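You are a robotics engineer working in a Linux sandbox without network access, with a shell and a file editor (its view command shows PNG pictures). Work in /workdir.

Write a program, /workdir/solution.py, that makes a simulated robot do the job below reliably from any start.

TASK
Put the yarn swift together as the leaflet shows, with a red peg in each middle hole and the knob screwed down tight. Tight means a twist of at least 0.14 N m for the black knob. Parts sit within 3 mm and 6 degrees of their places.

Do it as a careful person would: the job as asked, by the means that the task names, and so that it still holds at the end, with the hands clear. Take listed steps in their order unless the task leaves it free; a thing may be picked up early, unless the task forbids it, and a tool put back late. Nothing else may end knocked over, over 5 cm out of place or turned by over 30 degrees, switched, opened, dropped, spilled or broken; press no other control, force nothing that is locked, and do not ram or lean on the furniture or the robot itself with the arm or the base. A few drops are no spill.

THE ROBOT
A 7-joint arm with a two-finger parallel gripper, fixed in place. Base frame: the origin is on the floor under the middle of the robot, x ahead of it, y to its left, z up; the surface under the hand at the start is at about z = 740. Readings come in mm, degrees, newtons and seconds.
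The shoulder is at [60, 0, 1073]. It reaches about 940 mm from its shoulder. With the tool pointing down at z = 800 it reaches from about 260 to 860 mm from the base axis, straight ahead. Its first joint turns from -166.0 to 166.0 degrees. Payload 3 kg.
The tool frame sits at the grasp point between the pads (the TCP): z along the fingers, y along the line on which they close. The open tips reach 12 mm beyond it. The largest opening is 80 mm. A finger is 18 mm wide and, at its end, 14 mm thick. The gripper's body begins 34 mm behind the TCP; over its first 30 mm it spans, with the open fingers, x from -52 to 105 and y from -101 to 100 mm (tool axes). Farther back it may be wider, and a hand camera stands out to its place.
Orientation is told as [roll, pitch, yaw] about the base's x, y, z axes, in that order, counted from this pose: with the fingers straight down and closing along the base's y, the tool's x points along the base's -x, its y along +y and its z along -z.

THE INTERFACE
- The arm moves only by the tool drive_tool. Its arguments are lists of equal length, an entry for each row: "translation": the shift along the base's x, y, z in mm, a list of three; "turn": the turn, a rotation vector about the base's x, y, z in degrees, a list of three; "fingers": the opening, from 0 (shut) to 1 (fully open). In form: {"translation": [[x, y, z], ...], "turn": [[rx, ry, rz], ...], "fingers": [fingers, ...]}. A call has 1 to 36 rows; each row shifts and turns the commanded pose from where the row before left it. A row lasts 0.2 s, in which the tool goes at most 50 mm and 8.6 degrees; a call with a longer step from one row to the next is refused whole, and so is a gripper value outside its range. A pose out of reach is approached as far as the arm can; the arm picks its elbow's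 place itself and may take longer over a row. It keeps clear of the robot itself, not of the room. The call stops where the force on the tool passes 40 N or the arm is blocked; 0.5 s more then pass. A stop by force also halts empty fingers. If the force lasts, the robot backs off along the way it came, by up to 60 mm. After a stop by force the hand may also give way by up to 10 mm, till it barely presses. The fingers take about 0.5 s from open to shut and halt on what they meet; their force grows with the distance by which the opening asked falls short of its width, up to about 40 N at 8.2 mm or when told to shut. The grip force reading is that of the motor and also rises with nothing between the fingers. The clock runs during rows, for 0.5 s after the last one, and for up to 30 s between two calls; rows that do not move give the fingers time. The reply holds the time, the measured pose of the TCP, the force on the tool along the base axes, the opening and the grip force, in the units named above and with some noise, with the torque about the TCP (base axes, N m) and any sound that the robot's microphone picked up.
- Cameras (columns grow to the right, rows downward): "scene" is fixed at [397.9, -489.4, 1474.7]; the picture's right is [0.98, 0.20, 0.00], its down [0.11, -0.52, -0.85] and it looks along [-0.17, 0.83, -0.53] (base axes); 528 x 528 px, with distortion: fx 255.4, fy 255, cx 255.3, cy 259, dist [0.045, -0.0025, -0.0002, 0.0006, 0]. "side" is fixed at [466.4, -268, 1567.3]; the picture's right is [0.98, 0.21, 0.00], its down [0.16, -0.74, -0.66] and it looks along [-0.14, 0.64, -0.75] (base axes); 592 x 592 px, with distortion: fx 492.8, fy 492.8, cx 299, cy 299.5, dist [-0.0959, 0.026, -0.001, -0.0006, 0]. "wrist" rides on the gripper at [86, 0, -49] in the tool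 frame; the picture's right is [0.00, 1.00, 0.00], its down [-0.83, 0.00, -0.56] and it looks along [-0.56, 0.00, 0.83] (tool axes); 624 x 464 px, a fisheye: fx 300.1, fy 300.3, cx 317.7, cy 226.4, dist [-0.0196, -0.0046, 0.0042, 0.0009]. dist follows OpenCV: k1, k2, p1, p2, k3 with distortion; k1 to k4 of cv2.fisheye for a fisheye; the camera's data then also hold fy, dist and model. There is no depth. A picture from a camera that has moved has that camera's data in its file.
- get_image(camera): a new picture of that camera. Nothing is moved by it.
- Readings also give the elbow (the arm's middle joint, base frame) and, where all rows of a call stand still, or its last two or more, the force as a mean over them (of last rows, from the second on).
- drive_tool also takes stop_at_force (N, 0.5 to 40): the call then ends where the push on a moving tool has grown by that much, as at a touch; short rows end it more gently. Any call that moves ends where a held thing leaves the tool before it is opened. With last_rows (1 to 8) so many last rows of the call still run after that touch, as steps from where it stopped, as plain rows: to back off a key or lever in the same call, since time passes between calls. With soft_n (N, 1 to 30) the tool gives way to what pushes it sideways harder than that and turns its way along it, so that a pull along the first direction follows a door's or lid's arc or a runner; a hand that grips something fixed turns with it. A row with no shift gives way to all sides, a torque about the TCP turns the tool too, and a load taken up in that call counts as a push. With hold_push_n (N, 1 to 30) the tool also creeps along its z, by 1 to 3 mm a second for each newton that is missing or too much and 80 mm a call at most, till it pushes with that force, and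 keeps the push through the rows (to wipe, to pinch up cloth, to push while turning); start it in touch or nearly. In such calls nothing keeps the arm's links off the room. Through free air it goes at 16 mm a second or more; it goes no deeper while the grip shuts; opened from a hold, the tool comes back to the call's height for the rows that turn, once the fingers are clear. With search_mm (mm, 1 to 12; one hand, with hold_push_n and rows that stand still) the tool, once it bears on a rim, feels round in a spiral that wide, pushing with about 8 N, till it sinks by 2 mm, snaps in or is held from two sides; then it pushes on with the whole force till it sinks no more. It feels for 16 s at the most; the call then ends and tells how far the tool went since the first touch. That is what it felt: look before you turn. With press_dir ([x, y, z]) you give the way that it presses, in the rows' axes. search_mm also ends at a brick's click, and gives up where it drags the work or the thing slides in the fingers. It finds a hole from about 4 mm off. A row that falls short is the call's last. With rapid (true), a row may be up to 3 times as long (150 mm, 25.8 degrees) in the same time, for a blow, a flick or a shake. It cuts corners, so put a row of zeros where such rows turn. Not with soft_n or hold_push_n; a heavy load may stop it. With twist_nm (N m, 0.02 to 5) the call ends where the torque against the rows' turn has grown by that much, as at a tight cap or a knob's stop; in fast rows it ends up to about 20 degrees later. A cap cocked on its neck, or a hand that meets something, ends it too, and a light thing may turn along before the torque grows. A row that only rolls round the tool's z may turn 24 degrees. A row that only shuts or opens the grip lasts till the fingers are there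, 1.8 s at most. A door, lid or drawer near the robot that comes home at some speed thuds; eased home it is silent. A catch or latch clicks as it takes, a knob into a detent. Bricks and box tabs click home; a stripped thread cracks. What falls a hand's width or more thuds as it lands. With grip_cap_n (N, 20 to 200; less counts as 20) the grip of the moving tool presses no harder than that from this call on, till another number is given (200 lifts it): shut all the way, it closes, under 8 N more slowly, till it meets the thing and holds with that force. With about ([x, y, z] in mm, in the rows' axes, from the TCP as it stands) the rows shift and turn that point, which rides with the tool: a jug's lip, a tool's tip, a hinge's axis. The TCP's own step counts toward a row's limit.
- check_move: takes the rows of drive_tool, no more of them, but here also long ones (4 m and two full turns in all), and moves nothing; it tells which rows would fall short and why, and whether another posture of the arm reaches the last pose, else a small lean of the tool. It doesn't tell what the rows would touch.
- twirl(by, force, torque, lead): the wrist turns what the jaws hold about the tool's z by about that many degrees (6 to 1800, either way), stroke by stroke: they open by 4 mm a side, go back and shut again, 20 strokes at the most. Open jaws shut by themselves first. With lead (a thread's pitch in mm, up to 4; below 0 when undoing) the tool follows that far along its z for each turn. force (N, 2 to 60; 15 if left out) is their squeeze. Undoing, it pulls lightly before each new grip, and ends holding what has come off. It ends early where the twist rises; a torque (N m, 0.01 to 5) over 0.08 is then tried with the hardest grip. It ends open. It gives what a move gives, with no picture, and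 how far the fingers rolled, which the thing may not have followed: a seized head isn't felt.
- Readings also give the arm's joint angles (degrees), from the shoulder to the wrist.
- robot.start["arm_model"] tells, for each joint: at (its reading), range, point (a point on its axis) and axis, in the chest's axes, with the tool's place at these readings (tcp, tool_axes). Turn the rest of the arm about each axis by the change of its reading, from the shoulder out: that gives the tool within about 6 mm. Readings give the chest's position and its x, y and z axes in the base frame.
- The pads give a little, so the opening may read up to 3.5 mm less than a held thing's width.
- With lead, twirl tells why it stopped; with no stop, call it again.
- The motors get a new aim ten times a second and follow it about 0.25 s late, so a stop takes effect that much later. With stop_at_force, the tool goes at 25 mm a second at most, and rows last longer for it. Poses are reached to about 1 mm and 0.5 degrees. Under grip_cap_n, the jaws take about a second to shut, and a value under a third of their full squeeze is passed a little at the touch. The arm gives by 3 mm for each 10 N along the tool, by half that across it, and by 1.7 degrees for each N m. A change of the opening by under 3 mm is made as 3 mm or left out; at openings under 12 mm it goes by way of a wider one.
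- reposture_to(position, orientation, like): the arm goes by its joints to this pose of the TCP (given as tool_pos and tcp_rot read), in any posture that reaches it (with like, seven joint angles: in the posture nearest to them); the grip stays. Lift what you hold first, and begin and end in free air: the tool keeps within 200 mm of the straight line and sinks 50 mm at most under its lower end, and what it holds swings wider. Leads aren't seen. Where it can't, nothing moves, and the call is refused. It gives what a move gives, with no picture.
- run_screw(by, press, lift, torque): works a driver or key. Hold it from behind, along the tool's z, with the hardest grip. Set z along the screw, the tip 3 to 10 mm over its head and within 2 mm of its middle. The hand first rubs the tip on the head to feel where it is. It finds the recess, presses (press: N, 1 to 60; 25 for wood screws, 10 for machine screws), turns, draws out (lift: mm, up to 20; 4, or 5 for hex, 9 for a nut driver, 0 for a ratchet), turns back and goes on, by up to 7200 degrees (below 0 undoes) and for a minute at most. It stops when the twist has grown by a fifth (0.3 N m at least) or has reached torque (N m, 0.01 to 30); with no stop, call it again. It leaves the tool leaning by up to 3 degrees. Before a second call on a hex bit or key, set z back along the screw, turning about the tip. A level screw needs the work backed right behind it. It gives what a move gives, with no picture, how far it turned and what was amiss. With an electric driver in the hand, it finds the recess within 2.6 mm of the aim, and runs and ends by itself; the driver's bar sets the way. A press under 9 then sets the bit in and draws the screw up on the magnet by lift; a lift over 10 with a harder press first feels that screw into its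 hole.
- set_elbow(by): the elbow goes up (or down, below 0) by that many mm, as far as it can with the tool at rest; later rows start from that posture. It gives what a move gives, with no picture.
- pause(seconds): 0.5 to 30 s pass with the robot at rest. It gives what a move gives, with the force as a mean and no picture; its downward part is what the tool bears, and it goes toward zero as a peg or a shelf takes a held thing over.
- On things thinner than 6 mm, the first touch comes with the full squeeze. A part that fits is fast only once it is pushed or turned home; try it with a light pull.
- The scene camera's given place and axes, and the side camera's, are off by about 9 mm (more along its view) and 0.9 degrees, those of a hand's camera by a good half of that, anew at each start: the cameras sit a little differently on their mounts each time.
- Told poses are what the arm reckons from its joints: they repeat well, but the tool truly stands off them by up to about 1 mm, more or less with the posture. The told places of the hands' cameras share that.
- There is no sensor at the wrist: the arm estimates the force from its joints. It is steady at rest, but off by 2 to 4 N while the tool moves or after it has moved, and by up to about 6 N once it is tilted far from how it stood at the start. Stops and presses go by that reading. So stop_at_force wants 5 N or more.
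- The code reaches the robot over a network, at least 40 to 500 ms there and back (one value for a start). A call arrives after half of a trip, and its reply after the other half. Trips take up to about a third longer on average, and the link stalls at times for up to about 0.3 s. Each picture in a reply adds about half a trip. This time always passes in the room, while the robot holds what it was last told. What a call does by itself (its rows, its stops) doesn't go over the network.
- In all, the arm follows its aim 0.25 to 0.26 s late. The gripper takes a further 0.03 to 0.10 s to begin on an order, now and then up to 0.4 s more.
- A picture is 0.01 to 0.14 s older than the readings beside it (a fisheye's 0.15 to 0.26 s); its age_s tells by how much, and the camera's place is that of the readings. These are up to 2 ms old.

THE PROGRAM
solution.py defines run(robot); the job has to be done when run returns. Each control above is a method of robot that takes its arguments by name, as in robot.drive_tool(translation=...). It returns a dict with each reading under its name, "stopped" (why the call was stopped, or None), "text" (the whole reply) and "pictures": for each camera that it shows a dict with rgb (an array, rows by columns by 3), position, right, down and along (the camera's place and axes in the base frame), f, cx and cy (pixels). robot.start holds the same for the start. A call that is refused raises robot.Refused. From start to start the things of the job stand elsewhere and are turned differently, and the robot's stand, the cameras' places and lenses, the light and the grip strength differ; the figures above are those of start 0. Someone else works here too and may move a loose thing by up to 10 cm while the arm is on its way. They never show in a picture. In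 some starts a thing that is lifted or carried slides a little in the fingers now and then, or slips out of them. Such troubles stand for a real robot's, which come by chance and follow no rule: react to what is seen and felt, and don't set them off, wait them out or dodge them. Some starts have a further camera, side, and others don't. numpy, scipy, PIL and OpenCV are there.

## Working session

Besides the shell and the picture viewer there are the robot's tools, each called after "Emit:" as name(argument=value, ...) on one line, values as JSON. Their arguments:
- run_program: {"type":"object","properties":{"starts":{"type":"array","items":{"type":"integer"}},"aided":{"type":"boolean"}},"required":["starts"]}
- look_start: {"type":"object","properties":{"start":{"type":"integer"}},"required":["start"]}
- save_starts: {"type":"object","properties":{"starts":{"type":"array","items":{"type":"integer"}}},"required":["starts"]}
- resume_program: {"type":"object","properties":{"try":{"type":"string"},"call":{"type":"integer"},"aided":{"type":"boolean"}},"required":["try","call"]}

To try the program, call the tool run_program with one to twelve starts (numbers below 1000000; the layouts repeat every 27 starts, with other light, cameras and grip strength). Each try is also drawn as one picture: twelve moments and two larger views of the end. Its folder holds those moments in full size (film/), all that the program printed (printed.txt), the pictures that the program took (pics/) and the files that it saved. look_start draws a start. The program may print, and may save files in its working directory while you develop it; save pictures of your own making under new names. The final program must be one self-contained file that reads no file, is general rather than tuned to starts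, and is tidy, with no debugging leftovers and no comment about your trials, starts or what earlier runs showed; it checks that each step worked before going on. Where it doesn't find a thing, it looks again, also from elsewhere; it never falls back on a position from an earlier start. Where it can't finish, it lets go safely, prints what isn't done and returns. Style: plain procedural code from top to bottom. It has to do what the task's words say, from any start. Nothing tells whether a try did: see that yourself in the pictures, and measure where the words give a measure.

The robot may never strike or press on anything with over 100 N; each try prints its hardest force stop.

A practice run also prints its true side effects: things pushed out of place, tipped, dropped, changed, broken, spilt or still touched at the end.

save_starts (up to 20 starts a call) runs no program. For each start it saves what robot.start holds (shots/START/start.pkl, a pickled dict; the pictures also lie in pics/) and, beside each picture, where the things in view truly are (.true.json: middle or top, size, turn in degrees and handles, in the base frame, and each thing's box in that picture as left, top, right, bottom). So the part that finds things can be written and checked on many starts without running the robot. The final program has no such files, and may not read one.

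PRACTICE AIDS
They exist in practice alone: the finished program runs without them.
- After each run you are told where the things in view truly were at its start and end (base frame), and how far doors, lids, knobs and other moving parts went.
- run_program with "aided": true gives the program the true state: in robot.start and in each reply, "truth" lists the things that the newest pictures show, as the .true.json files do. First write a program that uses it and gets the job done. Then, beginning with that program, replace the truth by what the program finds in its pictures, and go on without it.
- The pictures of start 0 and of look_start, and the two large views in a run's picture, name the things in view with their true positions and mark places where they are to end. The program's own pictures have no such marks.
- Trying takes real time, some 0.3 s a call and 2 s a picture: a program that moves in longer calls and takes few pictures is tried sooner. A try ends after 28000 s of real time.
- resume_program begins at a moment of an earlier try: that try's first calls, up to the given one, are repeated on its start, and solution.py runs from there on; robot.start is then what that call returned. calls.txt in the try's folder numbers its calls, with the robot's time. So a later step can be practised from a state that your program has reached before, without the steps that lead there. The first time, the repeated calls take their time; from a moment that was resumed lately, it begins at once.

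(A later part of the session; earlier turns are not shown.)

```bash
cd /workdir && cmp solution.py dev/good_v5.py && echo "same as tested build" && wc -l solution.py && python3 -m py_compile solution.py && echo compiles && ls runs | tail -15 && grep -nE "open\(|np\.load|np\.save|imwrite|imread|truth|pickle|DEBUG" solution.py
```

```text
same as tested build
1464 solution.py
compiles
043_start117
043_start118
043_start119
044_start120
044_start121
044_start122
044_start123
044_start124
044_start125
044_start126
044_start127
044_start128
044_start129
044_start130
044_start131
```

```bash
cd /workdir && for d in runs/044_start*; do echo "== $d"; tail -n 6 $d/printed.txt; done; ls runs/044_start121
```

```text
== runs/044_start120
The yarn swift is put together.
== runs/044_start121
Setback: the swift could not be moved: stopped in row 20: the force on the tool passed its limit at 40 N (the readings are from after the stop); the commanded pose is now the measured one
The yarn swift is put together.
== runs/044_start122
The yarn swift is put together.
== runs/044_start123
Setback: the knob is no longer where it was
The yarn swift is put together.
== runs/044_start124
The yarn swift is put together.
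== runs/044_start125
The yarn swift is put together.
== runs/044_start126
The yarn swift is put together.
== runs/044_start127
The yarn swift is put together.
== runs/044_start128
The yarn swift is put together.
== runs/044_start129
The yarn swift is put together.
== runs/044_start130
Setback: the knob is no longer where it was
The yarn swift is put together.
== runs/044_start131
The yarn swift is put together.
calls.txt
film
film.png
pics
printed.txt
solution.py
```

View /workdir/runs/044_start121/film.png

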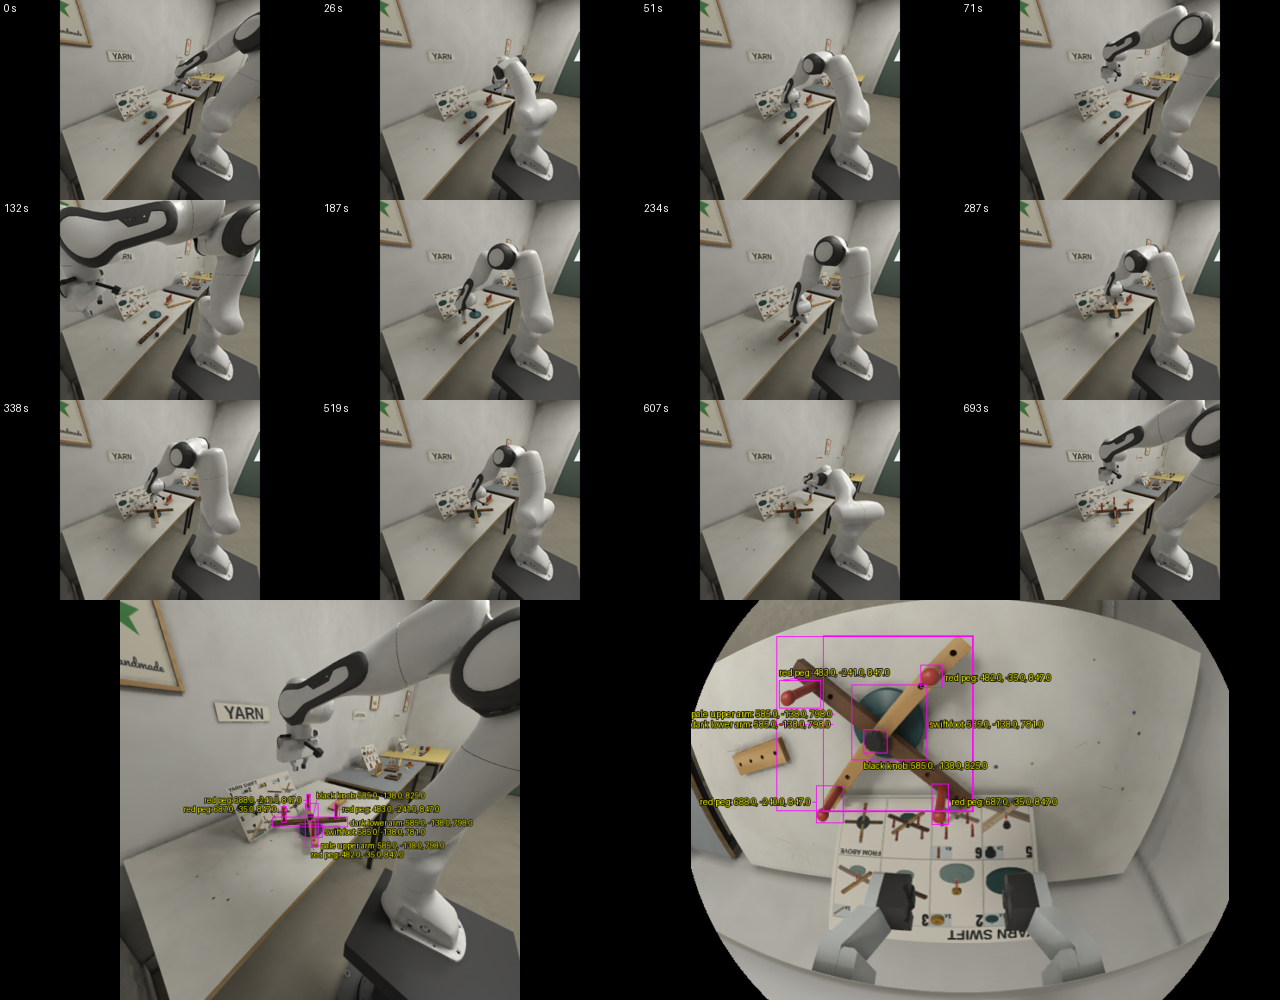

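```bash
cd /workdir && cmp solution.py runs/044_start121/solution.py && echo "identical to file run in 044"; grep -n -i "twirl" runs/044_start1*/calls.txt | cut -c1-260 | tail -40
```

```text
identical to file run in 044
runs/044_start120/calls.txt:198:198 468.8 s twirl
runs/044_start121/calls.txt:189:189 400.8 s twirl
runs/044_start121/calls.txt:194:194 456.0 s twirl
runs/044_start121/calls.txt:199:199 519.3 s twirl
runs/044_start122/calls.txt:156:156 313.3 s twirl
runs/044_start122/calls.txt:161:161 369.9 s twirl
runs/044_start122/calls.txt:166:166 426.9 s twirl
runs/044_start122/calls.txt:171:171 444.3 s twirl
runs/044_start123/calls.txt:165:165 307.6 s twirl
runs/044_start123/calls.txt:170:170 363.6 s twirl
runs/044_start123/calls.txt:175:175 425.7 s twirl
runs/044_start124/calls.txt:207:207 370.7 s twirl
runs/044_start124/calls.txt:212:212 426.4 s twirl
runs/044_start124/calls.txt:217:217 481.8 s twirl
runs/044_start124/calls.txt:222:222 498.7 s twirl
runs/044_start125/calls.txt:161:161 314.0 s twirl
runs/044_start125/calls.txt:166:166 369.6 s twirl
runs/044_start125/calls.txt:171:171 425.8 s twirl
runs/044_start125/calls.txt:176:176 443.1 s twirl
runs/044_start126/calls.txt:178:178 319.9 s twirl
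runs/044_start126/calls.txt:183:183 375.6 s twirl
runs/044_start126/calls.txt:188:188 438.1 s twirl
runs/044_start127/calls.txt:142:142 273.4 s twirl
runs/044_start127/calls.txt:147:147 327.8 s twirl
runs/044_start127/calls.txt:152:152 383.3 s twirl
runs/044_start127/calls.txt:157:157 399.8 s twirl
runs/044_start128/calls.txt:175:175 319.6 s twirl
runs/044_start128/calls.txt:180:180 374.7 s twirl
runs/044_start128/calls.txt:185:185 439.4 s twirl
runs/044_start129/calls.txt:233:233 356.6 s twirl
runs/044_start129/calls.txt:238:238 411.0 s twirl
runs/044_start129/calls.txt:243:243 473.9 s twirl
runs/044_start130/calls.txt:185:185 316.6 s twirl
runs/044_start130/calls.txt:190:190 369.6 s twirl
runs/044_start130/calls.txt:195:195 423.0 s twirl
runs/044_start130/calls.txt:200:200 438.6 s twirl
runs/044_start131/calls.txt:164:164 265.0 s twirl
runs/044_start131/calls.txt:169:169 320.7 s twirl
runs/044_start131/calls.txt:174:174 376.9 s twirl
runs/044_start131/calls.txt:179:179 393.6 s twirl
```

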